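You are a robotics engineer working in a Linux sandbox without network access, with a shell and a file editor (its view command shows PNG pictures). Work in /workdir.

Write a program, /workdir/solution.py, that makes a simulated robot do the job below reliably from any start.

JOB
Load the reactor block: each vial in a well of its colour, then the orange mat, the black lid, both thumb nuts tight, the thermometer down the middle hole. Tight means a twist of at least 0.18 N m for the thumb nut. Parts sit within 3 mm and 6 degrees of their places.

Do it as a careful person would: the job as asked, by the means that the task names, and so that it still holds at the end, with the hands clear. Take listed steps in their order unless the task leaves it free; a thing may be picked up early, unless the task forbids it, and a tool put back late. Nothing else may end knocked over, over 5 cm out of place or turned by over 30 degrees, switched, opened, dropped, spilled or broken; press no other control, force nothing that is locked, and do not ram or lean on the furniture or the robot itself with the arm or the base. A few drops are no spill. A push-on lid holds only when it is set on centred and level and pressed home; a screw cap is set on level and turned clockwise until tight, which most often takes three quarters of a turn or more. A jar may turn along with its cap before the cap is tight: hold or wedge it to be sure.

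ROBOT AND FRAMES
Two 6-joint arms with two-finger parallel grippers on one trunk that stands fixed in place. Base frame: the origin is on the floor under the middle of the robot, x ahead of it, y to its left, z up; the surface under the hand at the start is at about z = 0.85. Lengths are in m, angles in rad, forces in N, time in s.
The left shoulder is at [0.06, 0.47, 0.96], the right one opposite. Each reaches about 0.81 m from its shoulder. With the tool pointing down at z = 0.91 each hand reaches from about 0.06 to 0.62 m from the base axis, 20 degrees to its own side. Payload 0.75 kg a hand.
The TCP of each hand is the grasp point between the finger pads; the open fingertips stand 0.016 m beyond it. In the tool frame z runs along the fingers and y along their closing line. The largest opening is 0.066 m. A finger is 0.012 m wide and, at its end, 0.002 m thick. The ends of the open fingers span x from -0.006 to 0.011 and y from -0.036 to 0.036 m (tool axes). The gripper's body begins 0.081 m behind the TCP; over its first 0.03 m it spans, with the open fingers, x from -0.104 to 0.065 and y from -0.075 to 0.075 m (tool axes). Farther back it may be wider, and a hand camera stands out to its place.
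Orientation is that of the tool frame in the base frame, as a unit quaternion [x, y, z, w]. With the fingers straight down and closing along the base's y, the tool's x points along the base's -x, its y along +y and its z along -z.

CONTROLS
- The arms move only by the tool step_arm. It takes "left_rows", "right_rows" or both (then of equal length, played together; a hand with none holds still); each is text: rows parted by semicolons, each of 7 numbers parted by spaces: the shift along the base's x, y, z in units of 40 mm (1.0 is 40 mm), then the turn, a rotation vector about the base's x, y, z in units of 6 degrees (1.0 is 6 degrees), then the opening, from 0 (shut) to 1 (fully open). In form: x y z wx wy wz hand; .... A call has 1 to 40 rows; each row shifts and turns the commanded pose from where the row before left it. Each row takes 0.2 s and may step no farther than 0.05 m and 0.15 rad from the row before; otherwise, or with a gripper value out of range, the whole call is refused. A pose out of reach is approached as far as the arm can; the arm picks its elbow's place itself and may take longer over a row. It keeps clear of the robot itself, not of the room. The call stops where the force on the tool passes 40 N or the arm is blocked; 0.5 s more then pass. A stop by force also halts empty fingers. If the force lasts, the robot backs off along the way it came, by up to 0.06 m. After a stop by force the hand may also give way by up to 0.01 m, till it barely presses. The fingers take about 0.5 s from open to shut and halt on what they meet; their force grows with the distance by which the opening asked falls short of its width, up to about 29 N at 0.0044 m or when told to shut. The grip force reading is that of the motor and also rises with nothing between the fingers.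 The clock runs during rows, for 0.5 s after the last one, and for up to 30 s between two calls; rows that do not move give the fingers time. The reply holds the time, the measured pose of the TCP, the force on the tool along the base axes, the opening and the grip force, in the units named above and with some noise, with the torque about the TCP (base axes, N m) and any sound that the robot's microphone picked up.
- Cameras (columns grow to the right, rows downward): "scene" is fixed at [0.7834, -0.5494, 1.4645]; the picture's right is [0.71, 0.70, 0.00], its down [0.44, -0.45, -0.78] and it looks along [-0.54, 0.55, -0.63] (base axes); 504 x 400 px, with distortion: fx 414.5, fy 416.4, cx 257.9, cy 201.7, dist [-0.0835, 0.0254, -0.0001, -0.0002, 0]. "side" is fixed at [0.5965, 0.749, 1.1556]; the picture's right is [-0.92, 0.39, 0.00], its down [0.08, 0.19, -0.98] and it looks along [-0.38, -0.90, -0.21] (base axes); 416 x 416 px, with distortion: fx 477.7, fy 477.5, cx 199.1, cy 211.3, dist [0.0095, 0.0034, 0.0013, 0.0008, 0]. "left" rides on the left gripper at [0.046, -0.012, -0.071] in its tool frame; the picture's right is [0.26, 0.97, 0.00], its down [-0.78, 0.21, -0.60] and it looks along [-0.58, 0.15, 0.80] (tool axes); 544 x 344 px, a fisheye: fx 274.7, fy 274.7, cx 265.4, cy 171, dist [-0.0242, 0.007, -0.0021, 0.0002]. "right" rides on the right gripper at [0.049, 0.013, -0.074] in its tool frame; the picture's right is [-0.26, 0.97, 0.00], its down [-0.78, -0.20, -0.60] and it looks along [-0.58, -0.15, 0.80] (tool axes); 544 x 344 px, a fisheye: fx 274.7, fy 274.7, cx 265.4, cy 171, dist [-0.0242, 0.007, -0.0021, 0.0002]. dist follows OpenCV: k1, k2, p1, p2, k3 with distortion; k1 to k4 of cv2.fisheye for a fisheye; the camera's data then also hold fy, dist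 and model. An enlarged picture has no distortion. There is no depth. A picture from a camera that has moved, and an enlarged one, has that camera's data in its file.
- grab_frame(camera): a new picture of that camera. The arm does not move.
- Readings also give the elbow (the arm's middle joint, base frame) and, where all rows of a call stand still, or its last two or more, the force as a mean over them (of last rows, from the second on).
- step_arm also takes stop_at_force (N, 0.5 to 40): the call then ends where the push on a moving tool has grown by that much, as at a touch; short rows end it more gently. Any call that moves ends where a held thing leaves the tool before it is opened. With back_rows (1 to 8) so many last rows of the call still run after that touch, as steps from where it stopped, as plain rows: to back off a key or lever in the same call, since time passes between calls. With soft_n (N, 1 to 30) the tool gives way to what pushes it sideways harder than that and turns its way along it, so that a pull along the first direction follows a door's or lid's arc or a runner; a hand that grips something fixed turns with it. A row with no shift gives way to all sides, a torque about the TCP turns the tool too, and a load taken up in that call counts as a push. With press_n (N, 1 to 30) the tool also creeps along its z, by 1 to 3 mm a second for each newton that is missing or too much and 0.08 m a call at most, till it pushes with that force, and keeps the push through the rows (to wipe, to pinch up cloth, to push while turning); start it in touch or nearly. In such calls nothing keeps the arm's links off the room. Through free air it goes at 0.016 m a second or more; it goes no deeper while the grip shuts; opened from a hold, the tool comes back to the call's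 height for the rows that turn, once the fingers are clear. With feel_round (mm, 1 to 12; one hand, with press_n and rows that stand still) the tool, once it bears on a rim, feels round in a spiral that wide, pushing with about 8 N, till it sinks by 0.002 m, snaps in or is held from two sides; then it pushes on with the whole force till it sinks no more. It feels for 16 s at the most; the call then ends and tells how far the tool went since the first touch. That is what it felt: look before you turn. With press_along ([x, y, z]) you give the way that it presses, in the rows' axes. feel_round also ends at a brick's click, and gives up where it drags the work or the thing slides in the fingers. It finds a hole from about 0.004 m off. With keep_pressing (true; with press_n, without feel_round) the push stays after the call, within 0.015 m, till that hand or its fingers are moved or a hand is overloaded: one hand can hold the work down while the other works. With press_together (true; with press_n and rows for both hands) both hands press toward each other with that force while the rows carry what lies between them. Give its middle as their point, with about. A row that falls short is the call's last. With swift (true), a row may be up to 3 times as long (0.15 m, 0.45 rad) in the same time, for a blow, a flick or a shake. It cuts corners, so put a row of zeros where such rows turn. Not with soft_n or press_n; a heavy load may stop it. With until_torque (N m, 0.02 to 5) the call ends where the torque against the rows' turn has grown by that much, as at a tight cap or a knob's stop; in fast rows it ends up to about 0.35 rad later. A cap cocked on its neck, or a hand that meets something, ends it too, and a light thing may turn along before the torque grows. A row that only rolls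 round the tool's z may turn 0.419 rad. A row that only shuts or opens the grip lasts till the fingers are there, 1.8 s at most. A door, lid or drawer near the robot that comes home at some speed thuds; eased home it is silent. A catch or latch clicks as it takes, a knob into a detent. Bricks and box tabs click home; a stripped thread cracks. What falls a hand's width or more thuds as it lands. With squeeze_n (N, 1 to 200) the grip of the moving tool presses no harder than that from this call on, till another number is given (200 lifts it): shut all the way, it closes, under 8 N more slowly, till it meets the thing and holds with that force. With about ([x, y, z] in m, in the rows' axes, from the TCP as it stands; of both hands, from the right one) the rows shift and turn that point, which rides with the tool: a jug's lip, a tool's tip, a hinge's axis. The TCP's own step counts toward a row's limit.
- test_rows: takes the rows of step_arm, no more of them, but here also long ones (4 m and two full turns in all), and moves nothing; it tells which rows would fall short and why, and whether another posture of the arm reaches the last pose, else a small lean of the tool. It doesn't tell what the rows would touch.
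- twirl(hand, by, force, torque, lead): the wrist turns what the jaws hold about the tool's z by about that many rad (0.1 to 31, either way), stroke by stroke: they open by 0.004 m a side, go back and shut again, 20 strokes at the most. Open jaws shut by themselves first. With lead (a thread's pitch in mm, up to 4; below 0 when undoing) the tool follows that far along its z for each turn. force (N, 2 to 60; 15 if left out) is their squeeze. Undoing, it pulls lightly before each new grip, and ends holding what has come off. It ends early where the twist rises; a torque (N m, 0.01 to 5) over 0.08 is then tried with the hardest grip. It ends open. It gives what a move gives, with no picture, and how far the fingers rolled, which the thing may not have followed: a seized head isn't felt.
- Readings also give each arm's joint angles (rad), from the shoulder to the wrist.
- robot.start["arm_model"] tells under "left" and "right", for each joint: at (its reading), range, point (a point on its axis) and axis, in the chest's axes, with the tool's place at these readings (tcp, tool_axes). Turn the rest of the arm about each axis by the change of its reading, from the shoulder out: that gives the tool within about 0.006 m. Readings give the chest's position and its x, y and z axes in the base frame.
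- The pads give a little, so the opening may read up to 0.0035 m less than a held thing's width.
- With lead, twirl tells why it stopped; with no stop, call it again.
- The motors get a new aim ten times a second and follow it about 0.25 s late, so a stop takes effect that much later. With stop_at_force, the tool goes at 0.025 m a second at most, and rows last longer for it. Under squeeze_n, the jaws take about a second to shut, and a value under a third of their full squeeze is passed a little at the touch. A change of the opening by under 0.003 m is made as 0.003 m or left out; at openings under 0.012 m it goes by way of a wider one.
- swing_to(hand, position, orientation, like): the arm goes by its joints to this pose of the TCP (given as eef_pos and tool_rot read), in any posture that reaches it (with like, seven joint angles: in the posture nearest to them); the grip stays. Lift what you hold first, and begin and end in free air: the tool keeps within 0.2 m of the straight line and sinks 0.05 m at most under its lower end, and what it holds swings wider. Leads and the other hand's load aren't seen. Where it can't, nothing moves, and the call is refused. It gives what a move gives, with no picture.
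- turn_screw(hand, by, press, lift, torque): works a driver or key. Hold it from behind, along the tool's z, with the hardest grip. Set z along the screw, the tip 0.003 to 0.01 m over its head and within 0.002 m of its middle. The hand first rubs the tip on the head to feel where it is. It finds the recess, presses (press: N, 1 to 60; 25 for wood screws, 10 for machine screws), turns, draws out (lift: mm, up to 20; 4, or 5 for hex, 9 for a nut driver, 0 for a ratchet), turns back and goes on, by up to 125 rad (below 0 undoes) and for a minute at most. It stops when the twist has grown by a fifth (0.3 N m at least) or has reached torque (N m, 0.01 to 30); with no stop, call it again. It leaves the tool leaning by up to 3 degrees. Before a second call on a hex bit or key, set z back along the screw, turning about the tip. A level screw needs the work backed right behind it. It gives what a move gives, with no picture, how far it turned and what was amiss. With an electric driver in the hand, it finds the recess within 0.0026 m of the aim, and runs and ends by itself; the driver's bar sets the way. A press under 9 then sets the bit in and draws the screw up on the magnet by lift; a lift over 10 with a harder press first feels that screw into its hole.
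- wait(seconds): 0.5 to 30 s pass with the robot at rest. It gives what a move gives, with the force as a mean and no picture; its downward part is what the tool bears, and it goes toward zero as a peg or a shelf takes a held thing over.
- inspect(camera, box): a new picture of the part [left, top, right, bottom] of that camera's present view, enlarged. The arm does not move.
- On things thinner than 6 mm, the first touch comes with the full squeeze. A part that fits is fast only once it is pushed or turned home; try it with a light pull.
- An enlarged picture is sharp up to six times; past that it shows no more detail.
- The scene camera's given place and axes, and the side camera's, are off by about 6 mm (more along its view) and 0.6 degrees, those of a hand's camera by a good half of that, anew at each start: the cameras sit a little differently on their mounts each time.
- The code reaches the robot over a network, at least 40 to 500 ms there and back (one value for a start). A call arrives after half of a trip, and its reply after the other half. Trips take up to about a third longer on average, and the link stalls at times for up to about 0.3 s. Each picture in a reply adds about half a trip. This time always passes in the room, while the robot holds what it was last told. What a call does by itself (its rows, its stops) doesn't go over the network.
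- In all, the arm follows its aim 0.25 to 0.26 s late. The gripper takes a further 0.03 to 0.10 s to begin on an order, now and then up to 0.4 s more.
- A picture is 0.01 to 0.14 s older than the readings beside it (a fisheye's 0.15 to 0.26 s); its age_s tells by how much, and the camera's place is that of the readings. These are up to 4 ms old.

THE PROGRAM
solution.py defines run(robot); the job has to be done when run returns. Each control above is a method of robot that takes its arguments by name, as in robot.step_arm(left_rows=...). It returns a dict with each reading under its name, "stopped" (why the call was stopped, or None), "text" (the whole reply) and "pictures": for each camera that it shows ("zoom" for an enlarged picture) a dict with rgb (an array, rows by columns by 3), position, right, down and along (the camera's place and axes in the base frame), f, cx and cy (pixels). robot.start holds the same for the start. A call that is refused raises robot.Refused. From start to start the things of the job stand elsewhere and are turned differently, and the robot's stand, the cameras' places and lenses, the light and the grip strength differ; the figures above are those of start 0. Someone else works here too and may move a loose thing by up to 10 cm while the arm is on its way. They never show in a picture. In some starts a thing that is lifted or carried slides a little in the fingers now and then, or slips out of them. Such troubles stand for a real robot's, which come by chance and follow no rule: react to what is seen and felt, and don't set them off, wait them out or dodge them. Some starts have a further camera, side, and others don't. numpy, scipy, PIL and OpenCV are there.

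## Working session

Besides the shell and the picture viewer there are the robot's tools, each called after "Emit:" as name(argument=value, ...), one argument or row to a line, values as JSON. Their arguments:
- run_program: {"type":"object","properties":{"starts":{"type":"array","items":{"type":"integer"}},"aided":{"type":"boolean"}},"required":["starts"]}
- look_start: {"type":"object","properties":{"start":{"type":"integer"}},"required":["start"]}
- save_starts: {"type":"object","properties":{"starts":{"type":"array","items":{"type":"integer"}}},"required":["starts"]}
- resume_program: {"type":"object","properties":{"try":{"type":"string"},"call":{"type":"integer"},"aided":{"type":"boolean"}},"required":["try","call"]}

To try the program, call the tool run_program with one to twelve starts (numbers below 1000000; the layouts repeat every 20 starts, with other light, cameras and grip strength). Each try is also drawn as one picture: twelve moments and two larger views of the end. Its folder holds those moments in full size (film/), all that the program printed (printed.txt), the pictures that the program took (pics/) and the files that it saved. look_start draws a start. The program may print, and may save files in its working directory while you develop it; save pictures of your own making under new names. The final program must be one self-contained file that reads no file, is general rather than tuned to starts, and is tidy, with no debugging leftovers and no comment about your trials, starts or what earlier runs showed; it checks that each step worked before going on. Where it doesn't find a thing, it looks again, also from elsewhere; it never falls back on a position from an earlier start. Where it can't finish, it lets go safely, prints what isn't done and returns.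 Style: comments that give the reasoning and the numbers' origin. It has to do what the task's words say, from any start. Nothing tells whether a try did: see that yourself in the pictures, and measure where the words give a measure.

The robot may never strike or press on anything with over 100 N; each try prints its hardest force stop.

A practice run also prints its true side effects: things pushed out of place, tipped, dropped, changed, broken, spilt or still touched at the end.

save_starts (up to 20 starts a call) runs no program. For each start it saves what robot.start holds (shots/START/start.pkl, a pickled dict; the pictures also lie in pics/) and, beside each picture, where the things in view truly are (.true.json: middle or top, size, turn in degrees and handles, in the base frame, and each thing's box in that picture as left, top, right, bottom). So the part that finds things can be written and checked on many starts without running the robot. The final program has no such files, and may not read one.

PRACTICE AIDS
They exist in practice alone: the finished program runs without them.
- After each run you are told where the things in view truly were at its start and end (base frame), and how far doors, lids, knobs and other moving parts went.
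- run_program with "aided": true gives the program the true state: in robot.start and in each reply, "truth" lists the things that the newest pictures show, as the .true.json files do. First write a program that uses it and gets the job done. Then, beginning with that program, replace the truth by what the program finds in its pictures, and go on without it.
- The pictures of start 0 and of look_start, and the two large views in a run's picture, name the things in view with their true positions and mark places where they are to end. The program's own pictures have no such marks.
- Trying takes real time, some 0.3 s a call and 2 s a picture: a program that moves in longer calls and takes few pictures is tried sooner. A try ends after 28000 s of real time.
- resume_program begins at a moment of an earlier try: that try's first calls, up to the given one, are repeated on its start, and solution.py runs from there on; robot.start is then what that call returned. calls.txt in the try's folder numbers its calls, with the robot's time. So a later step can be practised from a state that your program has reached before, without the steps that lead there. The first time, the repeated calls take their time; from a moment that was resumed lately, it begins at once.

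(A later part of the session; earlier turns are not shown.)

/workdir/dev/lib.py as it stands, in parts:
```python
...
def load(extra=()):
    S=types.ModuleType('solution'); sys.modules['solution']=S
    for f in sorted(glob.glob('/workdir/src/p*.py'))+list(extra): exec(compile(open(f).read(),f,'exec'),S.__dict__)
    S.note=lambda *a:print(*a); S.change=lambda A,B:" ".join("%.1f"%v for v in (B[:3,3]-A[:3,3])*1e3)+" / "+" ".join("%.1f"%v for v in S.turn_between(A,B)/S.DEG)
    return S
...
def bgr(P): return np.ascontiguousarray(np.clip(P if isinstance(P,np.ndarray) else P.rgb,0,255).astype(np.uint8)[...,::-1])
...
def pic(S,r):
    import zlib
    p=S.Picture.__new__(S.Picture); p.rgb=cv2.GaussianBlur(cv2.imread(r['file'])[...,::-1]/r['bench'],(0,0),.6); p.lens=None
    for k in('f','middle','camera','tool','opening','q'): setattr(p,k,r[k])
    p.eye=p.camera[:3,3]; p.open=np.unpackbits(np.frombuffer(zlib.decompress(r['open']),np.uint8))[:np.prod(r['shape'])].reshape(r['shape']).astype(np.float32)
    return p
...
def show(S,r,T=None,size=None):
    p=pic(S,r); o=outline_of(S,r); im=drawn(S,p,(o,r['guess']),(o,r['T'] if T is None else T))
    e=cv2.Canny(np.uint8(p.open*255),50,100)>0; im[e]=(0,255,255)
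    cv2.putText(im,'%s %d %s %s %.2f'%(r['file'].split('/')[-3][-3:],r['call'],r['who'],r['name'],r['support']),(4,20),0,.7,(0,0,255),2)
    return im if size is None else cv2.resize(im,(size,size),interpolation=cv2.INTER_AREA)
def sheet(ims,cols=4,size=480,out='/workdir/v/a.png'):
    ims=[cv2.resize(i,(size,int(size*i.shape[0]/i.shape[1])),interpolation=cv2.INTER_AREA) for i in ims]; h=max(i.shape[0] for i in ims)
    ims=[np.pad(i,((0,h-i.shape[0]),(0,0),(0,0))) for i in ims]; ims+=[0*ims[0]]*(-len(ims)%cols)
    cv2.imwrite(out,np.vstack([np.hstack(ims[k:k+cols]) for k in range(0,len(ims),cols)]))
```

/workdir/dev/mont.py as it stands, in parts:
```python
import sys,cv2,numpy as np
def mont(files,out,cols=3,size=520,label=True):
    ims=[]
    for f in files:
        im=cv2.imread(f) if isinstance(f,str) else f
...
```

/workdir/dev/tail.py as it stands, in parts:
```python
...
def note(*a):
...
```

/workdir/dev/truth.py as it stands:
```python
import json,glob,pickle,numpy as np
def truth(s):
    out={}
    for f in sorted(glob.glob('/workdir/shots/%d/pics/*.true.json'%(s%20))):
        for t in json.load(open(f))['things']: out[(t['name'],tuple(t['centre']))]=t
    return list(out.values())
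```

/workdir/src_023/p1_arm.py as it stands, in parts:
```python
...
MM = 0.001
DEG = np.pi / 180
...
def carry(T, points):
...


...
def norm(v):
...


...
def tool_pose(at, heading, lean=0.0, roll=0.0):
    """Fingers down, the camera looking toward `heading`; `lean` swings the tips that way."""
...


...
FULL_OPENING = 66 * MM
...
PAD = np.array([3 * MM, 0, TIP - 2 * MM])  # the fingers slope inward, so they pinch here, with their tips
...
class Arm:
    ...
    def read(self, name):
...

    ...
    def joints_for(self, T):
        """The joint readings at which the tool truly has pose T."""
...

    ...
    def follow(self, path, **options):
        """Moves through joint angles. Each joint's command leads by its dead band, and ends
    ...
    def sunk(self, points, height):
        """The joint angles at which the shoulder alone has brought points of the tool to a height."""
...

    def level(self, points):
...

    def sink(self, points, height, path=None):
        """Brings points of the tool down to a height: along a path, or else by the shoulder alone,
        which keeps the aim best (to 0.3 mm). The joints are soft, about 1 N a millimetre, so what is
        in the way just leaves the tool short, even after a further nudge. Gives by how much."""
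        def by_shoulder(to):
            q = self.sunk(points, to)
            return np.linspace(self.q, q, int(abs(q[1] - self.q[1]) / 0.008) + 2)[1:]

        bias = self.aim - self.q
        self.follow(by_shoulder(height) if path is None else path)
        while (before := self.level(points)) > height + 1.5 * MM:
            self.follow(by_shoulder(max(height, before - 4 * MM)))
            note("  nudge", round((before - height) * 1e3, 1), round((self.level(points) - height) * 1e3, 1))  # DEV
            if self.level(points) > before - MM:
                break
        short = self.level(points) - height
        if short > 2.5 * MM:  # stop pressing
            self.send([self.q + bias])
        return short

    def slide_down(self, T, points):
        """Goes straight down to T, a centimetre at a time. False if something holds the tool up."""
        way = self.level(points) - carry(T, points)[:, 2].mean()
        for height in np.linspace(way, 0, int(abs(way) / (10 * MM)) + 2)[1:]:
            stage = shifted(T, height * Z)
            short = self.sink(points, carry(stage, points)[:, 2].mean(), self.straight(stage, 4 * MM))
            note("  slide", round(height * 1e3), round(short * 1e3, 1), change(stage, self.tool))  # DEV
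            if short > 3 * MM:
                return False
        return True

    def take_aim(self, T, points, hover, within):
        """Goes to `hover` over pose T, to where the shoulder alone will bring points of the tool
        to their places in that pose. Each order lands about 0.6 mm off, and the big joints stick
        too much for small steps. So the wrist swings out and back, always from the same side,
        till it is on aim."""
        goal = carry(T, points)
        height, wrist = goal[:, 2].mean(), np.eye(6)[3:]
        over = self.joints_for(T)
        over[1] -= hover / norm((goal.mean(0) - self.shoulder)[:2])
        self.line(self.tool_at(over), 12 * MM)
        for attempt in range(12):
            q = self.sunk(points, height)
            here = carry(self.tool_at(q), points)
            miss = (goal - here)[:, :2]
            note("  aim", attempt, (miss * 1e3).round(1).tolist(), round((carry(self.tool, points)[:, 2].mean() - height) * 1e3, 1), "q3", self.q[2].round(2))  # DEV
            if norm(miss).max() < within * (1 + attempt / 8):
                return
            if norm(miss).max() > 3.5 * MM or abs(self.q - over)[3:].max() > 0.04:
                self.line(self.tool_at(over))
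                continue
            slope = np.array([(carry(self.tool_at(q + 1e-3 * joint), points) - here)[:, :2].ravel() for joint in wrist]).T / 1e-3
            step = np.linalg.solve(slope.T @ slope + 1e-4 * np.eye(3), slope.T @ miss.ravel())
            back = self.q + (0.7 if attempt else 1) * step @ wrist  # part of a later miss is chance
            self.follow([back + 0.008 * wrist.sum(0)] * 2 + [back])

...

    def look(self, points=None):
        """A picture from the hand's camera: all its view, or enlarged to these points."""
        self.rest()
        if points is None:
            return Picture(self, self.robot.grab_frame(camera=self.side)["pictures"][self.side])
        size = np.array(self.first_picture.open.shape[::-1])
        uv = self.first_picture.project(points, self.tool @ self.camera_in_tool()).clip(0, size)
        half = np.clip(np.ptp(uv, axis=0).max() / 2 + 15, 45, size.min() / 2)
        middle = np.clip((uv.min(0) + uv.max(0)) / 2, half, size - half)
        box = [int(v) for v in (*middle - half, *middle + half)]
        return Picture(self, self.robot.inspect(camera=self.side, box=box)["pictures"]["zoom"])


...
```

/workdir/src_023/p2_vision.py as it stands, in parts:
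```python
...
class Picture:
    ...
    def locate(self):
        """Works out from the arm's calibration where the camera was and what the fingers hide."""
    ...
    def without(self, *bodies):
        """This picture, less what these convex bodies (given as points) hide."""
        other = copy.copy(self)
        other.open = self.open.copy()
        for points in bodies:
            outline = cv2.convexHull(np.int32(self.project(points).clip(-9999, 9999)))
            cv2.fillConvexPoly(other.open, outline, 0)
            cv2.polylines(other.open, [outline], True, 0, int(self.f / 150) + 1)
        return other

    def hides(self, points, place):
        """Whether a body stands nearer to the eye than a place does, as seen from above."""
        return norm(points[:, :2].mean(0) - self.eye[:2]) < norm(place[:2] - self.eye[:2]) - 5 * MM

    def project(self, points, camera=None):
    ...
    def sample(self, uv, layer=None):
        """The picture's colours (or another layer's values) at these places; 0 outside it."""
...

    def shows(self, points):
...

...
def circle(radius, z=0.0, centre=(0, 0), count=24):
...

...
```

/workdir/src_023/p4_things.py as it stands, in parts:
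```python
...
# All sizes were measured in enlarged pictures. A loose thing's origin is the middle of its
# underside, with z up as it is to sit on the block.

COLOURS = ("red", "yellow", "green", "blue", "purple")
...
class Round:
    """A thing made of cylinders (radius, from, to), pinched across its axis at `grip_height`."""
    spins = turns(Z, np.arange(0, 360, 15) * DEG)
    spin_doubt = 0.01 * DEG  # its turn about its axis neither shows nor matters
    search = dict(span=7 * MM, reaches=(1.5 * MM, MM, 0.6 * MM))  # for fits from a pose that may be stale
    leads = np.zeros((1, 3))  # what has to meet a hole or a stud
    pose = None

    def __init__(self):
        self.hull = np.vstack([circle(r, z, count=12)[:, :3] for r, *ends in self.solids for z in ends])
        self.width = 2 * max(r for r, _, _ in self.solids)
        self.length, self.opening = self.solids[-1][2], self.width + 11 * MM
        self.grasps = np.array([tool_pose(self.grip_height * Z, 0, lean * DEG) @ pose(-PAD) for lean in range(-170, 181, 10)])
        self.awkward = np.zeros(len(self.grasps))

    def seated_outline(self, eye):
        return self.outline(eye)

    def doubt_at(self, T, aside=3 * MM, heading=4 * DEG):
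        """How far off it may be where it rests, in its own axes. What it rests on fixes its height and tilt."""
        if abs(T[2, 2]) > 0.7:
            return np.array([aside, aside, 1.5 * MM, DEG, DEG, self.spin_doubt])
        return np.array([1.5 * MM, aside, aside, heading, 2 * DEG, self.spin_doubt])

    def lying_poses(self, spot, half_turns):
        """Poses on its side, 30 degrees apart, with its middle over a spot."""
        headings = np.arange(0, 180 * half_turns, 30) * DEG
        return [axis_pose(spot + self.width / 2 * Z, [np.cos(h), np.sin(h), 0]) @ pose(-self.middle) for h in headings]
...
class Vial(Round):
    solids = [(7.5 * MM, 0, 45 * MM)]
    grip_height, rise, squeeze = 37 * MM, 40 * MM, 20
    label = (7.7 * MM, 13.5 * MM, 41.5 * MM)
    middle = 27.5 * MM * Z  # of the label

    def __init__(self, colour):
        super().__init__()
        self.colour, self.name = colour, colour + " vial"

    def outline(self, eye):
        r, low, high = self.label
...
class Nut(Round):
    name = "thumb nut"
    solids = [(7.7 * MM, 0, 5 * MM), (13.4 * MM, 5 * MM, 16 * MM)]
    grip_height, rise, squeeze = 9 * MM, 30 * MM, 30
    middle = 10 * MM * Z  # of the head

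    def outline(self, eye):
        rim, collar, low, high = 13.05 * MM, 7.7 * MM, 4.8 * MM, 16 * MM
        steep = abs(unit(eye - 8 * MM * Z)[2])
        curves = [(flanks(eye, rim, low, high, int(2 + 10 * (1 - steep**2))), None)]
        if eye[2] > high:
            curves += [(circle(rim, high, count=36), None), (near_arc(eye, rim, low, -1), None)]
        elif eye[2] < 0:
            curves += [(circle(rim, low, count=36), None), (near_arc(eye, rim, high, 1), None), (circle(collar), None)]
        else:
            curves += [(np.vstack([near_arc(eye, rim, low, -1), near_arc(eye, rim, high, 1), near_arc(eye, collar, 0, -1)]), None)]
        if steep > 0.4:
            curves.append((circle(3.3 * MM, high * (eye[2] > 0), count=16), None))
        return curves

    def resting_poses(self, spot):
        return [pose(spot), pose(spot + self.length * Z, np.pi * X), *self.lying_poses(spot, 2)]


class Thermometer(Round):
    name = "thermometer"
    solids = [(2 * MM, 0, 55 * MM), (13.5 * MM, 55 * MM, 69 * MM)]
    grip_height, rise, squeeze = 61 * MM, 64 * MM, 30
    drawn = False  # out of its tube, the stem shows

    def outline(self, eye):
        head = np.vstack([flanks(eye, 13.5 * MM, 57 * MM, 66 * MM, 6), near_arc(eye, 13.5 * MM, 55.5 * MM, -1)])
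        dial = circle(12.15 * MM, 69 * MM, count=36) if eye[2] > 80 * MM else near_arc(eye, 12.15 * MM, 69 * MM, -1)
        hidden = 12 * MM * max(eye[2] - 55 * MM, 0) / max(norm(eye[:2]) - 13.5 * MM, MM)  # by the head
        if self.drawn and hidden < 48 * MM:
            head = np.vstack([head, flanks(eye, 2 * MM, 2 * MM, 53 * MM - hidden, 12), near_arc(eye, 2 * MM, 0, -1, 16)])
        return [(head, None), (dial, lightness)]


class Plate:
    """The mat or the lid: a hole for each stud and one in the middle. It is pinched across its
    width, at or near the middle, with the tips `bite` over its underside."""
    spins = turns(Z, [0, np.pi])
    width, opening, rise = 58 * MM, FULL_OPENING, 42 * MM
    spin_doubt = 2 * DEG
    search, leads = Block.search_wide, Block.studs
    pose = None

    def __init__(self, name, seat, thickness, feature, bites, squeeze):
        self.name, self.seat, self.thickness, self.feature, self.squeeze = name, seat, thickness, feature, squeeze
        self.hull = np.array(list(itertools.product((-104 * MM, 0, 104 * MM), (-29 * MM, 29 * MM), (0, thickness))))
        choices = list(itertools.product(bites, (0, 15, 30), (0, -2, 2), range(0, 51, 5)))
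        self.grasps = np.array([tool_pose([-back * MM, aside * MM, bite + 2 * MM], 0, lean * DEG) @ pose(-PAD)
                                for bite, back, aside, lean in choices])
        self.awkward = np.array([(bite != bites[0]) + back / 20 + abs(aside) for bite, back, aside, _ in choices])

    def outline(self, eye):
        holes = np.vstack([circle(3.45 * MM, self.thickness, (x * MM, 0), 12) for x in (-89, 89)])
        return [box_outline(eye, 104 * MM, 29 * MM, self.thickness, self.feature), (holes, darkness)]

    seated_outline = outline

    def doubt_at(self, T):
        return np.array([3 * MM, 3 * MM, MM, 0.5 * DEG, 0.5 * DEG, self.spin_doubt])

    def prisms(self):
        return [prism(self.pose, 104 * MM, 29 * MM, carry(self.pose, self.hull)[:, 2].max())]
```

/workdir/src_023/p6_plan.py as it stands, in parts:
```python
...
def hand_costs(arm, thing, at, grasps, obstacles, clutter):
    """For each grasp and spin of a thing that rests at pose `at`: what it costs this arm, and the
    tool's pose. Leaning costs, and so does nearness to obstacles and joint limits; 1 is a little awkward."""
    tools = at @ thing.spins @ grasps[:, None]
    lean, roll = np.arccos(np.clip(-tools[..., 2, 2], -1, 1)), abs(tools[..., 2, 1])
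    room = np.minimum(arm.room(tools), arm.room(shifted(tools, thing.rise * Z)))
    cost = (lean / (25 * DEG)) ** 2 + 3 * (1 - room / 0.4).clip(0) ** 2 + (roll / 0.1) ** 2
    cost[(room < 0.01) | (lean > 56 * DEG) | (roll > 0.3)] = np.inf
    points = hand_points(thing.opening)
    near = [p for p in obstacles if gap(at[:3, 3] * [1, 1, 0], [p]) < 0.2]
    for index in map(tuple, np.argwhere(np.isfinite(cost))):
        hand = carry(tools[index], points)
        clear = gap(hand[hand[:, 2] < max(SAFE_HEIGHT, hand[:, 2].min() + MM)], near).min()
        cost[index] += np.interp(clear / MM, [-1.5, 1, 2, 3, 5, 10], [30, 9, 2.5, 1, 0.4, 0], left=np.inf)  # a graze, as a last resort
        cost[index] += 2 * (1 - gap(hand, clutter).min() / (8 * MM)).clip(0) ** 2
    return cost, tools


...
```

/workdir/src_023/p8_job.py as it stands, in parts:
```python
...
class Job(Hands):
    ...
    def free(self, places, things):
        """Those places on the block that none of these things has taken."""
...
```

```bash
cd /workdir && awk '/CHECKPOINT p14/{f=1} f' runs/023_start318/notes.txt | grep -v "  aim\|fits\|plate \|nudge" | cut -c1-130 | awk 'NR<=14 || /stroke|wring|TROUBLE|push|CHECK|find/' | head -70; tail -25 runs/023_start318/notes.txt | cut -c1-130
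```

```text
935 1804 CHECKPOINT p14
935 1804 stroke right 9 40.000000000000014
941 1821 gauge 0.58 -1.6 0.1 0.4 / -0.1 -0.3 -0.0 924.7 [(0.487, -0.024, 0.932, 70, 0), (0.483, -0.201, 0.928, -141, 0)]
946 1831 grip thumb nut 0.0257 26.8 0.1 -0.2 -1.2 / -0.7 -0.4 -0.1
947 1834 turned 8 [ 0.24 -0.34  0.12] [-14.3 -22.2  -1.5] -3.0 1.0 -1.1 / -0.6 0.5 0.7
952 1842 gauge 0.58 -1.7 0.7 -0.1 / 0.0 -0.3 -0.0 924.6 [(0.486, -0.023, 0.932, -36, 0), (0.483, -0.201, 0.928, -141, 0)]
956 1850 grip thumb nut 0.0257 27.1 -0.2 -0.3 1.1 / -0.3 -0.1 -0.1
957 1853 turned 8 [-0.15  0.14 -0.18] [-0.7  1.7  1.5] -3.8 -0.3 1.3 / -0.6 0.6 0.5
961 1858 gauge 0.68 -4.2 -0.2 -0.4 / -0.1 -0.1 -0.0 924.2 [(0.481, -0.023, 0.931, -145, 0), (0.482, -0.201, 0.928, -140, 0)]
964 1864 grip thumb nut 0.0242 26.8 -0.5 0.5 1.1 / 0.1 -0.3 0.0
965 1867 turned 8 [ 0.31 -0.18  0.14] [-3.5 -6.1 -0.7] -1.7 0.8 1.0 / -0.3 0.6 0.6
970 1874 gauge 0.58 -3.1 0.9 -0.2 / -0.3 -0.1 -0.0 924.0 [(0.479, -0.022, 0.931, 100, 0), (0.482, -0.2, 0.928, -139, 0)]
974 1882 grip thumb nut 0.0259 27.2 0.3 -0.1 -1.7 / -0.8 -0.8 0.3
975 1885 turned 8 [0.47 0.   0.15] [ -9.  -15.3  -1.2] -1.4 1.0 -1.5 / -0.6 0.6 0.7
1091 2092 CHECKPOINT down
1091 2092 stroke right 8 20.00000000000001
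1100 2107 TROUBLE the fingers met something beside the thumb nut
1186 2245 find block 0.08 -1.1 -0.0 0.2 / 0.1 0.0 -5.4
1186 2245 find block 0.82 -27.3 3.5 0.1 / -0.2 0.3 -168.5
1186 2245 CHECKPOINT down
1186 2245 stroke right 12 10.000000000000012
1194 2264 TROUBLE the thumb nut isn't on its stud
1284 2405 find block 0.83 0.3 -0.2 -0.0 / -0.1 0.4 0.1
1284 2405 CHECKPOINT down
1284 2405 stroke right 11 10.000000000000012
1290 2422 TROUBLE the thumb nut isn't on its stud
1375 2557 find block 0.83 -0.3 0.0 0.3 / -0.0 0.4 0.1
1375 2557 CHECKPOINT down
1375 2557 stroke right 11 10.000000000000012
1384 2577 TROUBLE the thumb nut isn't on its stud
1091 2092 CHECKPOINT down
1091 2092 stroke right 8 20.00000000000001
1096 2100 gauge 0.77 -0.1 -1.6 0.6 / 0.5 0.1 -0.0 920.6 [(0.443, -0.021, 0.927, -150, 0), (0.479, -0.195, 0.928, -128, 0)]
1097 2102   aim 0 [[0.7, 0.4], [0.7, 0.6]] 12.6 q3 0.78
1099 2106   nudge 2.1 5.0
1100 2107 TROUBLE the fingers met something beside the thumb nut
1186 2245 find block 0.08 -1.1 -0.0 0.2 / 0.1 0.0 -5.4
1186 2245 find block 0.82 -27.3 3.5 0.1 / -0.2 0.3 -168.5
1186 2245 thermometer 0.85 1.0 -0.1 1.0 / 0.3 -0.8 0.0
1186 2245 CHECKPOINT down
1186 2245 stroke right 12 10.000000000000012
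1194 2264 gauge 0.14 2.9 1.5 1.0 / -0.1 0.5 -0.0 921.8 [(0.443, -0.021, 0.927, -150, 0), (0.479, -0.195, 0.928, -128, 0)]
1194 2264 TROUBLE the thumb nut isn't on its stud
1284 2405 find block 0.83 0.3 -0.2 -0.0 / -0.1 0.4 0.1
1284 2405 thermometer 0.8 1.6 0.3 1.0 / 0.4 -1.2 -0.0
1284 2405 CHECKPOINT down
1284 2405 stroke right 11 10.000000000000012
1290 2422 gauge 0.14 2.8 1.5 -1.3 / -0.3 0.3 0.0 920.0 [(0.443, -0.021, 0.927, -150, 0), (0.479, -0.195, 0.928, -128, 0)]
1290 2422 TROUBLE the thumb nut isn't on its stud
1375 2557 find block 0.83 -0.3 0.0 0.3 / -0.0 0.4 0.1
1375 2557 thermometer 0.85 1.5 -0.4 1.2 / -0.1 -1.3 0.0
1375 2557 CHECKPOINT down
1375 2557 stroke right 11 10.000000000000012
1384 2577 gauge 0.17 3.3 0.2 -0.2 / 0.2 0.3 -0.0 921.8 [(0.443, -0.021, 0.927, -150, 0), (0.479, -0.195, 0.928, -128, 0)]
1384 2577 TROUBLE the thumb nut isn't on its stud
```

```bash
cd /workdir && grep -h TROUBLE runs/023_*/notes.txt | cut -d' ' -f3- | sort | uniq -c; grep TROUBLE runs/023_*/notes.txt | grep -v "block isn't\|can't be set\|318" | cut -c1-120; for f in runs/023_*; do awk -v f=$f '$3=="load"{n=NF; for(i=4;i<=NF;i++) if($i=="/"){d=sqrt($(i-1)^2+$(i-2)^2+$(i-3)^2); a=sqrt($(i+1)^2+$(i+2)^2+$(i+3)^2); if(d>5||a>6) print f,$0}}' $f/notes.txt; done | cut -c1-170 | head -30
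```

```text
     33 TROUBLE the block isn't where it was
      1 TROUBLE the blue vial doesn't go in
      2 TROUBLE the fingers met something beside the thumb nut
      1 TROUBLE the fingers met something beside the yellow vial
      1 TROUBLE the green vial doesn't go in
      1 TROUBLE the purple vial doesn't go in
      1 TROUBLE the purple vial has shifted in the fingers
      3 TROUBLE the purple vial isn't where it was
      1 TROUBLE the red vial doesn't go in
      1 TROUBLE the red vial has shifted in the fingers
      1 TROUBLE the right arm stopped: stopped in row 7 (right hand): the held thing left the tool; the commanded pose is now the measured one
     10 TROUBLE the thermometer can't be set there with this grip
      1 TROUBLE the thermometer doesn't sit in its place
      1 TROUBLE the thumb nut doesn't go in
      4 TROUBLE the thumb nut isn't on its stud
      2 TROUBLE the thumb nut isn't where it was
runs/023_start301/notes.txt:1142 1977 TROUBLE the thumb nut isn't on its stud
runs/023_start302/notes.txt:130 239 TROUBLE the fingers met something beside the yellow vial
runs/023_start302/notes.txt:1351 2364 TROUBLE the thermometer doesn't sit in its place
runs/023_start307/notes.txt:124 237 TROUBLE the purple vial isn't where it was
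runs/023_start307/notes.txt:223 419 TROUBLE the purple vial isn't where it was
runs/023_start307/notes.txt:320 598 TROUBLE the purple vial isn't where it was
runs/023_start307/notes.txt:431 810 TROUBLE the purple vial has shifted in the fingers
runs/023_start307/notes.txt:1057 1982 TROUBLE the right arm stopped: stopped in row 7 (right hand): the held thing left 
runs/023_start312/notes.txt:812 1424 TROUBLE the thumb nut doesn't go in
runs/023_start316/notes.txt:663 1100 TROUBLE the thumb nut isn't where it was
runs/023_start316/notes.txt:769 1262 TROUBLE the fingers met something beside the thumb nut
runs/023_start317/notes.txt:430 703 TROUBLE the green vial doesn't go in
runs/023_start317/notes.txt:646 1028 TROUBLE the red vial doesn't go in
runs/023_start317/notes.txt:863 1363 TROUBLE the blue vial doesn't go in
runs/023_start317/notes.txt:1344 2136 TROUBLE the purple vial doesn't go in
runs/023_start317/notes.txt:1740 2795 TROUBLE the red vial has shifted in the fingers
runs/023_start319/notes.txt:784 1414 TROUBLE the thumb nut isn't where it was
runs/023_start301 721 1224 load black lid 0.71 -0.8 -0.2 -1.7 / -0.9 -6.8 -0.3 pad [-1.3  0.4  3.4] 0.71 0.5 0.37 0.46
runs/023_start302 702 1220 load black lid 0.76 9.1 -1.0 -3.6 / 6.7 -2.3 -0.1 pad [-6.8  0.4  4.9]
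runs/023_start302 719 1243 load black lid 0.93 -7.1 1.0 3.3 / -6.3 -0.1 -0.0 pad [-14.1   0.    7.7]
runs/023_start302 735 1266 load black lid 0.77 8.1 -1.0 -3.2 / 6.4 -2.5 0.3 pad [-5.6  0.3  5.3]
runs/023_start302 751 1287 load black lid 0.92 -8.0 0.9 2.5 / -6.1 -0.2 -0.4 pad [-13.6  -0.    7.7]
runs/023_start304 839 1646 load thumb nut 0.81 -1.5 -1.2 0.7 / 3.8 -4.9 1.1 pad [0.7 0.1 8.9]
runs/023_start305 809 1326 load thumb nut 0.75 2.4 -1.1 4.2 / 2.6 17.0 1.2 pad [-1.5  2.   9.9] 0.65 0.59 0.62 0.75
runs/023_start307 431 810 load purple vial 0.41 -3.7 2.8 -3.0 / -1.6 -8.2 -1.1 pad [-0.8  0.6 36.6] 0.41 0.0 0.26 0.0
runs/023_start307 1191 2211 load black lid 0.74 0.3 -0.5 1.1 / -0.0 -8.9 -0.2 pad [0.7 0.  5.8]
runs/023_start307 1245 2307 load thumb nut 0.73 1.6 1.0 -2.1 / -0.7 6.8 0.1 pad [-0.9 -0.1  7. ] 0.52 0.73 0.58 0.56
runs/023_start307 1251 2316 load thumb nut 0.72 -1.3 -0.0 0.9 / -0.4 -6.3 -0.0 pad [-0.4  0.1  7.7] 0.72 0.64 0.54 0.41
runs/023_start309 838 1649 load thumb nut 0.7 -0.7 1.6 1.3 / -1.1 6.7 1.5 pad [-0.1  1.9  8.6] 0.63 0.7 0.54 0.49
runs/023_start312 727 1299 load thumb nut 0.68 3.1 -1.2 0.5 / 5.6 12.7 1.4 pad [-0.5 -1.3  8.6] 0.64 0.63 0.62 0.68
runs/023_start313 640 1329 load orange mat 0.94 -2.1 0.1 0.6 / -0.4 9.8 -0.1 pad [ 0.9 -0.1  0.4]
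runs/023_start313 719 1482 load thumb nut 0.69 -4.1 0.2 2.4 / -0.6 -10.1 -0.2 pad [-0.7 -2.5 13.1] 0.69 0.64 0.52 0.62
runs/023_start313 727 1494 load thumb nut 0.74 4.6 -0.2 -2.5 / -0.7 10.1 -0.2 pad [-0.  -0.8  9.2] 0.51 0.74 0.49 0.53
runs/023_start313 832 1730 load thumb nut 0.61 -4.7 -0.7 -7.6 / 0.1 11.0 -0.7 pad [ 4.8 -0.2  4. ] 0.48 0.61 0.59 0.45
runs/023_start313 839 1748 load thumb nut 0.71 4.7 0.5 7.7 / 0.0 -9.8 -0.1 pad [-1.5 -0.7  9. ] 0.71 0.56 0.61 0.46
runs/023_start313 861 1799 load thumb nut 0.72 3.4 -0.3 4.4 / -0.1 17.1 -0.1 pad [-2.5 -0.1 12.6] 0.69 0.69 0.5 0.72
runs/023_start316 1394 2325 load thermometer 0.87 3.6 -0.7 5.0 / 0.3 4.9 0.4 pad [-0.8 -1.  65.7]
runs/023_start317 346 593 load green vial 0.77 7.5 -3.0 0.9 / 0.7 1.4 0.3 pad [ 2.2 -6.4 33.3]
runs/023_start317 375 630 load green vial 0.93 -2.5 0.4 0.3 / -2.3 -8.0 -1.0 pad [  7.9 -11.6  32.6] 0.93 0.55 0.45 0.4
runs/023_start317 389 650 load green vial 0.65 4.5 0.0 -2.0 / 1.2 12.4 0.4 pad [ 7.1 -8.1 31.4] 0.64 0.65 0.31 0.46
runs/023_start317 401 664 load green vial 0.55 12.2 -1.8 -5.7 / 0.1 9.1 0.0 pad [  8.7 -14.7  25.5] 0.44 0.55 0.52 0.35
runs/023_start317 419 687 load green vial 0.69 5.0 -1.4 -1.7 / 1.6 -1.2 0.2 pad [  9.3 -20.   23.1] 0.12 0.33 0.57 0.34
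runs/023_start317 558 920 load red vial 0.71 5.3 -3.5 1.2 / 1.0 0.5 0.3 pad [-3.4  3.  35.4]
runs/023_start317 582 952 load red vial 0.5 8.8 -0.8 -0.9 / -1.6 6.6 -0.5 pad [-6.3  6.7 32.8] 0.0 0.5 0.33 0.37
runs/023_start317 606 978 load red vial 0.75 -5.3 0.6 0.6 / -0.5 -9.3 -0.2 pad [-10.3  11.5  32.4] 0.75 0.55 0.45 0.42
runs/023_start317 621 996 load red vial 0.96 4.3 -0.1 -0.9 / -0.2 9.0 -0.0 pad [-10.2  10.2  32.1] 0.54 0.96 0.27 0.43
runs/023_start317 635 1013 load red vial 0.96 -3.9 -0.3 1.0 / -0.6 -8.6 -0.3 pad [-11.2  11.5  32.3] 0.96 0.48 0.43 0.49
```

```bash
cd /workdir && awk '$1>=1030 && $1<=1200' runs/023_start307/notes.txt | grep -v "  aim\|fits" | cut -c1-140 | head -40
```

```text
1031 1935 block 0.96 -0.1 -0.9 0.2 / -0.0 0.0 0.0
1040 1952   nudge 4.5 -0.7
1040 1952 rim 0 -0.7 -0.5 -0.8 -0.7 / -0.5 0.7 0.1
1041 1954   slide 15 -1.4 0.0 -0.4 -1.4 / -0.2 0.2 -0.1
1042 1956   slide 7 1.4 0.0 -1.4 1.4 / -0.0 -0.2 -0.0
1043 1958   slide 0 1.2 -0.1 -0.5 1.2 / 0.1 0.2 -0.0
1049 1966 confirm orange mat 0.85 -0.1 0.5 -0.9 / -0.1 0.0 -0.1
1049 1966 CHECKPOINT p11
1049 1966 route black lid right to goal cost 4.4 0.0 0.4 lean [1, 0]
1053 1973 check black lid 1.0 -0.2 -1.0 0.6 / -0.3 0.1 0.1
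1056 1979 grip black lid 0.058 33.9 -1.0 0.1 0.7 / 0.0 0.1 -0.3
1057 1982 TROUBLE the right arm stopped: stopped in row 7 (right hand): the held thing left the tool; the commanded pose is now the measured
1137 2103 find block 0.92 0.3 0.5 -0.3 / 0.1 0.2 0.0
1137 2103 plate black lid 0.98 1.1 -5.5 -1.0 / 0.4 0.5 -0.5
1137 2103 thermometer 0.9 1.7 -0.2 0.5 / 0.2 -0.9 0.0
1144 2127 close thumb nut 0.96 1 [0.368 0.149 0.879]
1150 2139 close thumb nut 0.82 1 [0.431 0.19  0.862]
1150 2139 route black lid right to goal cost 4.4 0.0 0.4 lean [1, 0]
1157 2155 check black lid 0.97 -0.7 0.6 0.4 / -0.4 -0.1 0.0
1161 2163 grip black lid 0.0578 33.3 -0.2 0.7 0.7 / 0.2 0.2 0.1
1166 2168 load black lid 0.91 -1.0 0.2 0.3 / 0.2 0.1 -0.0 pad [-0.3  0.   6. ]
1171 2179 load black lid 0.65 -0.1 0.6 -1.2 / -0.3 0.9 0.4 pad [-0.5 -0.5  4.7] 0.3 0.63 0.29 0.31
1174 2181 block 1.0 0.2 -0.0 -0.0 / 0.3 -0.0 0.4
1181 2195   nudge 5.2 0.2
1181 2195 rim 0 0.2 0.2 -2.0 0.2 / -0.9 0.7 -0.4
1183 2199   nudge 2.1 2.0
1183 2199   slide 9 2.0 -0.0 -1.6 2.0 / 0.0 0.1 -0.7
1185 2202   nudge 10.7 10.5
1186 2203   slide 0 10.5 0.2 -1.4 10.7 / 0.5 -0.4 -0.6
1191 2211 load black lid 0.74 0.3 -0.5 1.1 / -0.0 -8.9 -0.2 pad [0.7 0.  5.8]
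1194 2213 block 0.96 0.6 -0.1 -0.2 / 0.2 0.0 0.2
```

```bash
cd /workdir && cat > /tmp/ed1.py <<'EOF'
import re
def sub(f,a,b,n=1):
    s=open(f).read(); assert s.count(a)>=1,(f,a); assert n!=1 or s.count(a)==1,(f,a,s.count(a)); open(f,'w').write(s.replace(a,b))
P1,P2,P3,P4,P5,P6,P7,P8=['src/'+n for n in 'p1_arm.py p2_vision.py p3_calibrate.py p4_things.py p5_find.py p6_plan.py p7_handle.py p8_job.py'.split()]
EOF
cat > /tmp/e.py <<'EOF'
exec(open('/tmp/ed1.py').read())
sub(P1,'''        while (before := self.level(points)) > height + 1.5 * MM:
            self.follow(by_shoulder(max(height, before - 4 * MM)))
            note("  nudge", round((before - height) * 1e3, 1), round((self.level(points) - height) * 1e3, 1))  # DEV
            if self.level(points) > before - MM:
                break
''','''        tries = 2 if self.level(points) < height + 5 * MM else 1  # so little may be the joints' friction alone
        while tries and (before := self.level(points)) > height + 2 * MM:
            self.follow(by_shoulder(max(height, before - 4 * MM)))
            note("  nudge", round((before - height) * 1e3, 1), round((self.level(points) - height) * 1e3, 1))  # DEV
            tries -= self.level(points) > before - MM
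''')
sub(P1,'''        """Goes straight down to T, a centimetre at a time. False if something holds the tool up."""''',
'''        """Goes straight down to T, a centimetre at a time, unless something holds the tool up. Gives the way left."""''')
sub(P1,'''            if short > 3 * MM:
                return False
        return True
''','''            if short > 4 * MM:
                break
        return height + short
''')
sub(P1,'''        for attempt in range(12):
            q = self.sunk(points, height)
''','''        for attempt in range(12):
            if self.level(points) < height + hover - 4 * MM:  # near full stretch the hand may land that low
                self.follow([self.sunk(points, height + hover)])
            q = self.sunk(points, height)
''')
sub(P1,'''    def look(self, points=None):''','''    def would_show(self, T, points):
        """Which of these points the camera would show at tool pose T, past the fingers and their load."""
        picture = copy.copy(self.first_picture)
        picture.q, picture.opening = self.joints_for(T), self.load.width
        picture.locate()
        return picture.without(*carry(T @ self.held, self.load.parts)).shows(points)

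    def look(self, points=None):''')
sub(P2,'''        for points in bodies:
            outline = cv2.convexHull(np.int32(self.project(points).clip(-9999, 9999)))
            cv2.fillConvexPoly(other.open, outline, 0)
            cv2.polylines(other.open, [outline], True, 0, int(self.f / 150) + 1)
''','''        for points in bodies:
            ahead = points[(points - self.eye) @ self.camera[:3, 2] > 10 * MM]
            if len(ahead):
                outline = cv2.convexHull(np.int32(self.project(ahead)))
                cv2.fillConvexPoly(other.open, outline, 0)
                cv2.polylines(other.open, [outline], True, 0, int(self.f / 150) + 1)
''')
sub(P2,'''        """Whether a body stands nearer to the eye than a place does, as seen from above."""
        return norm(points[:, :2].mean(0) - self.eye[:2]) < norm(place[:2] - self.eye[:2]) - 5 * MM
''','''        """Whether a body may hide a place: it reaches higher and, seen from above, stands nearer to the eye."""
        return points[:, 2].max() > place[2] and norm(points[:, :2].mean(0) - self.eye[:2]) < norm((place - self.eye)[:2]) - 5 * MM
''')
# things
sub(P4,'''    leads = np.zeros((1, 3))  # what has to meet a hole or a stud
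    pose = None

    def __init__(self):
        self.hull = np.vstack([circle(r, z, count=12)[:, :3] for r, *ends in self.solids for z in ends])
        self.width = 2 * max(r for r, _, _ in self.solids)
        self.length, self.opening = self.solids[-1][2], self.width + 11 * MM
        self.grasps = np.array([tool_pose(self.grip_height * Z, 0, lean * DEG) @ pose(-PAD) for lean in range(-170, 181, 10)])
        self.awkward = np.zeros(len(self.grasps))
''','''    leads = np.zeros((1, 3))  # what has to meet a hole or a stud
    leans = np.arange(-170, 181, 10) * DEG  # of the hand against its axis
    end_on_cost = 4
    drop = 0
    pose = None

    def __init__(self):
        self.parts = np.array([np.vstack([circle(r, z, count=12)[:, :3] for z in ends]) for r, *ends in self.solids])
        self.hull = np.vstack(self.parts)
        self.width = 2 * max(r for r, _, _ in self.solids)
        self.length, self.opening = self.solids[-1][2], self.width + 11 * MM
        self.grasps = np.array([tool_pose(self.grip_height * Z, 0, lean) @ pose(-PAD) for lean in self.leans])
        # The camera sees the pads 28 degrees off the tool's axis. A thing seen end-on doesn't show how it tilts.
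        self.awkward = self.end_on_cost * (1 - abs(np.sin(self.leans + 28 * DEG)) / np.sin(25 * DEG)).clip(0)
''')
sub(P4,'''    grip_height, rise, squeeze = 37 * MM, 40 * MM, 20
''','''    grip_height, rise, slack, squeeze = 37 * MM, 40 * MM, 15 * MM, 20
    end_on_cost = 20  # then the label doesn't show at all
''')
sub(P4,'''    grip_height, rise, squeeze = 9 * MM, 30 * MM, 30
''','''    grip_height, rise, slack, squeeze = 9 * MM, 30 * MM, 0, 30
''')
sub(P4,'''    grip_height, rise, squeeze = 61 * MM, 64 * MM, 30
''','''    grip_height, rise, slack, squeeze = 63 * MM, 64 * MM, 8 * MM, 30
    leans = np.arange(-60, 61, 5) * DEG  # it can't be set down on its way, so one arm has to reach far
    drop = 8 * MM  # a leaning hand would meet the lid
''')
sub(P4,'''    width, opening, rise = 58 * MM, FULL_OPENING, 42 * MM
''','''    length, width, opening = 208 * MM, 58 * MM, FULL_OPENING
    rise, slack, drop = 42 * MM, 5 * MM, 0
''')
sub(P4,'''        self.hull = np.array(list(itertools.product((-104 * MM, 0, 104 * MM), (-29 * MM, 29 * MM), (0, thickness))))
''','''        self.hull = np.array(list(itertools.product(np.linspace(-104, 104, 17) * MM, (-29 * MM, 29 * MM), (0, thickness))))
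        self.parts = self.hull[None]
''')
sub(P4,'''# underside, with z up as it is to sit on the block.
''','''# underside, with z up as it is to sit on the block. A thing is lifted clear by its `rise` and let
# go its `drop` over its seat. If it sticks within its `slack` of there, it slides home once it is free.
''')
sub(P6,'lean > 56 * DEG','lean > 64 * DEG')
EOF
python3 /tmp/e.py
cat > dev/m1.py <<'EOF'
"""offline: plate fits with different outlines"""
from lib import *
S=load(); R=[r for f in sorted(glob.glob('dev/cache2/023*')) for r in pickle.load(open(f,'rb'))]
from collections import Counter
print(Counter((r['who'],r['name'].split()[-1]) for r in R))
G=[r for r in R if r['name'] in('black lid','orange mat') and r['who'] in('measure_load','confirm')]
G.sort(key=lambda r:r['support'])
sheet([show(S,r) for r in G[::len(G)//8][:8]],4,480)
EOF
python3 dev/m1.py
```

```text
Counter({('measure_load', 'vial'): 466, ('gauge', 'nut'): 283, ('check', 'vial'): 256, ('measure_load', 'nut'): 178, ('sight_block', 'block'): 169, ('confirm', 'vial'): 120, ('check', 'nut'): 66, ('measure_load', 'thermometer'): 57, ('measure_load', 'lid'): 44, ('sight_mark', 'stud_outline'): 35, ('sight_mark', 'hole_outline'): 34, ('measure_load', 'mat'): 31, ('sight_block', 'mat'): 24, ('check', 'mat'): 14, ('check', 'lid'): 13, ('confirm', 'mat'): 12, ('confirm', 'lid'): 12, ('check', 'thermometer'): 11, ('confirm', 'thermometer'): 5})
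```

View /workdir/v/a.png

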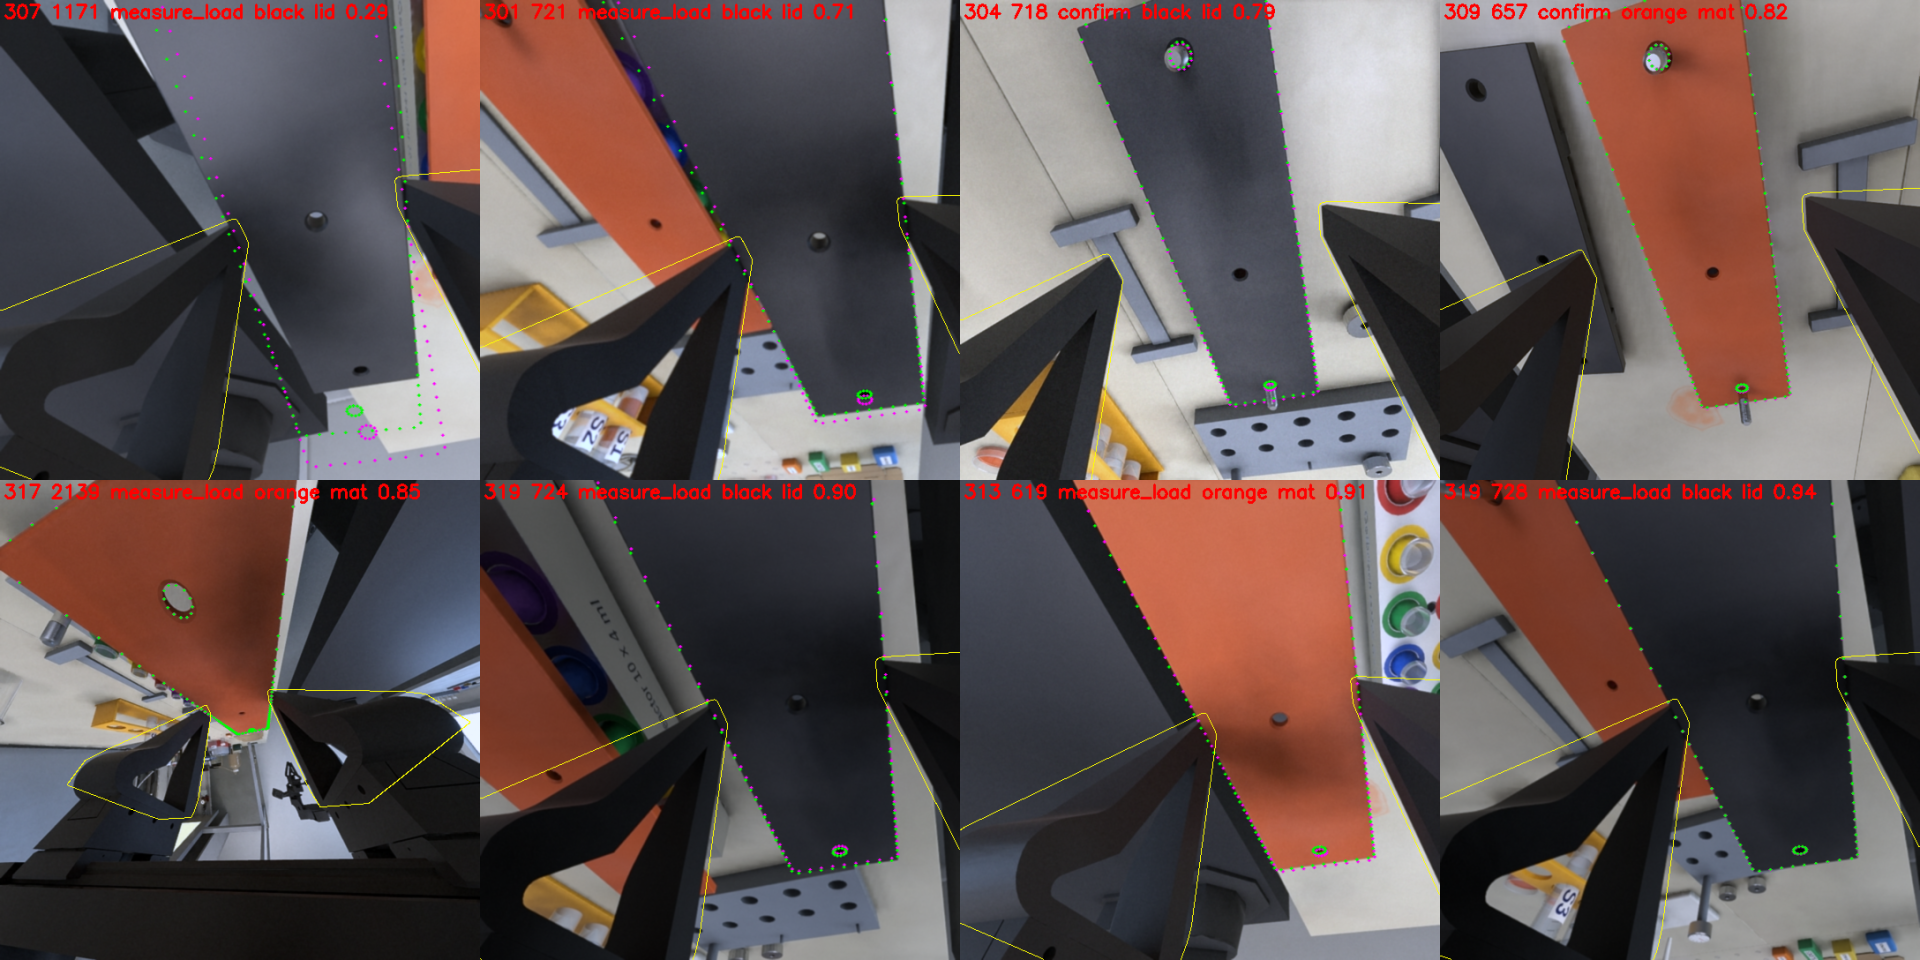

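```bash
cd /workdir && cat > dev/m2.py <<'EOF'
from lib import *
S=load(); R=[r for f in sorted(glob.glob('dev/cache2/023*')) for r in pickle.load(open(f,'rb'))]
MM=.001; ims=[]
for name,th in(('orange mat',5),('black lid',10)):
    G=[r for r in R if r['name']==name and r['who'] in('measure_load','check') and r['support']>.85]
    for x in(0,89):
        prof=[];k=0
        for r in G:
            p=pic(S,r)
            for sx in {x,-x}:
                c=S.carry(r['T'],np.array([[sx*MM,0,th*MM]]))
                if not p.shows(c)[0] or S.norm(c[0]-p.eye)>.14: continue
                g=np.mgrid[-7:7:141j,-7:7:141j].transpose(1,2,0); P=np.dstack([g[...,0]+sx,g[...,1],np.full((141,141),th)])*MM
                im=p.sample(p.project(S.carry(r['T'],P)))
                if k<6:
                    im=cv2.resize(bgr(im*(2.5 if th==10 else 1)),(282,282))
                    for rad in(3,4): cv2.circle(im,(141,141),rad*20,(0,255,0),1)
                    ims.append(im)
                k+=1
        ims+=[0*ims[0]]*(-len(ims)%6)
sheet(ims,6,282)
EOF
python3 dev/m2.py
```

```text
(no output)
```

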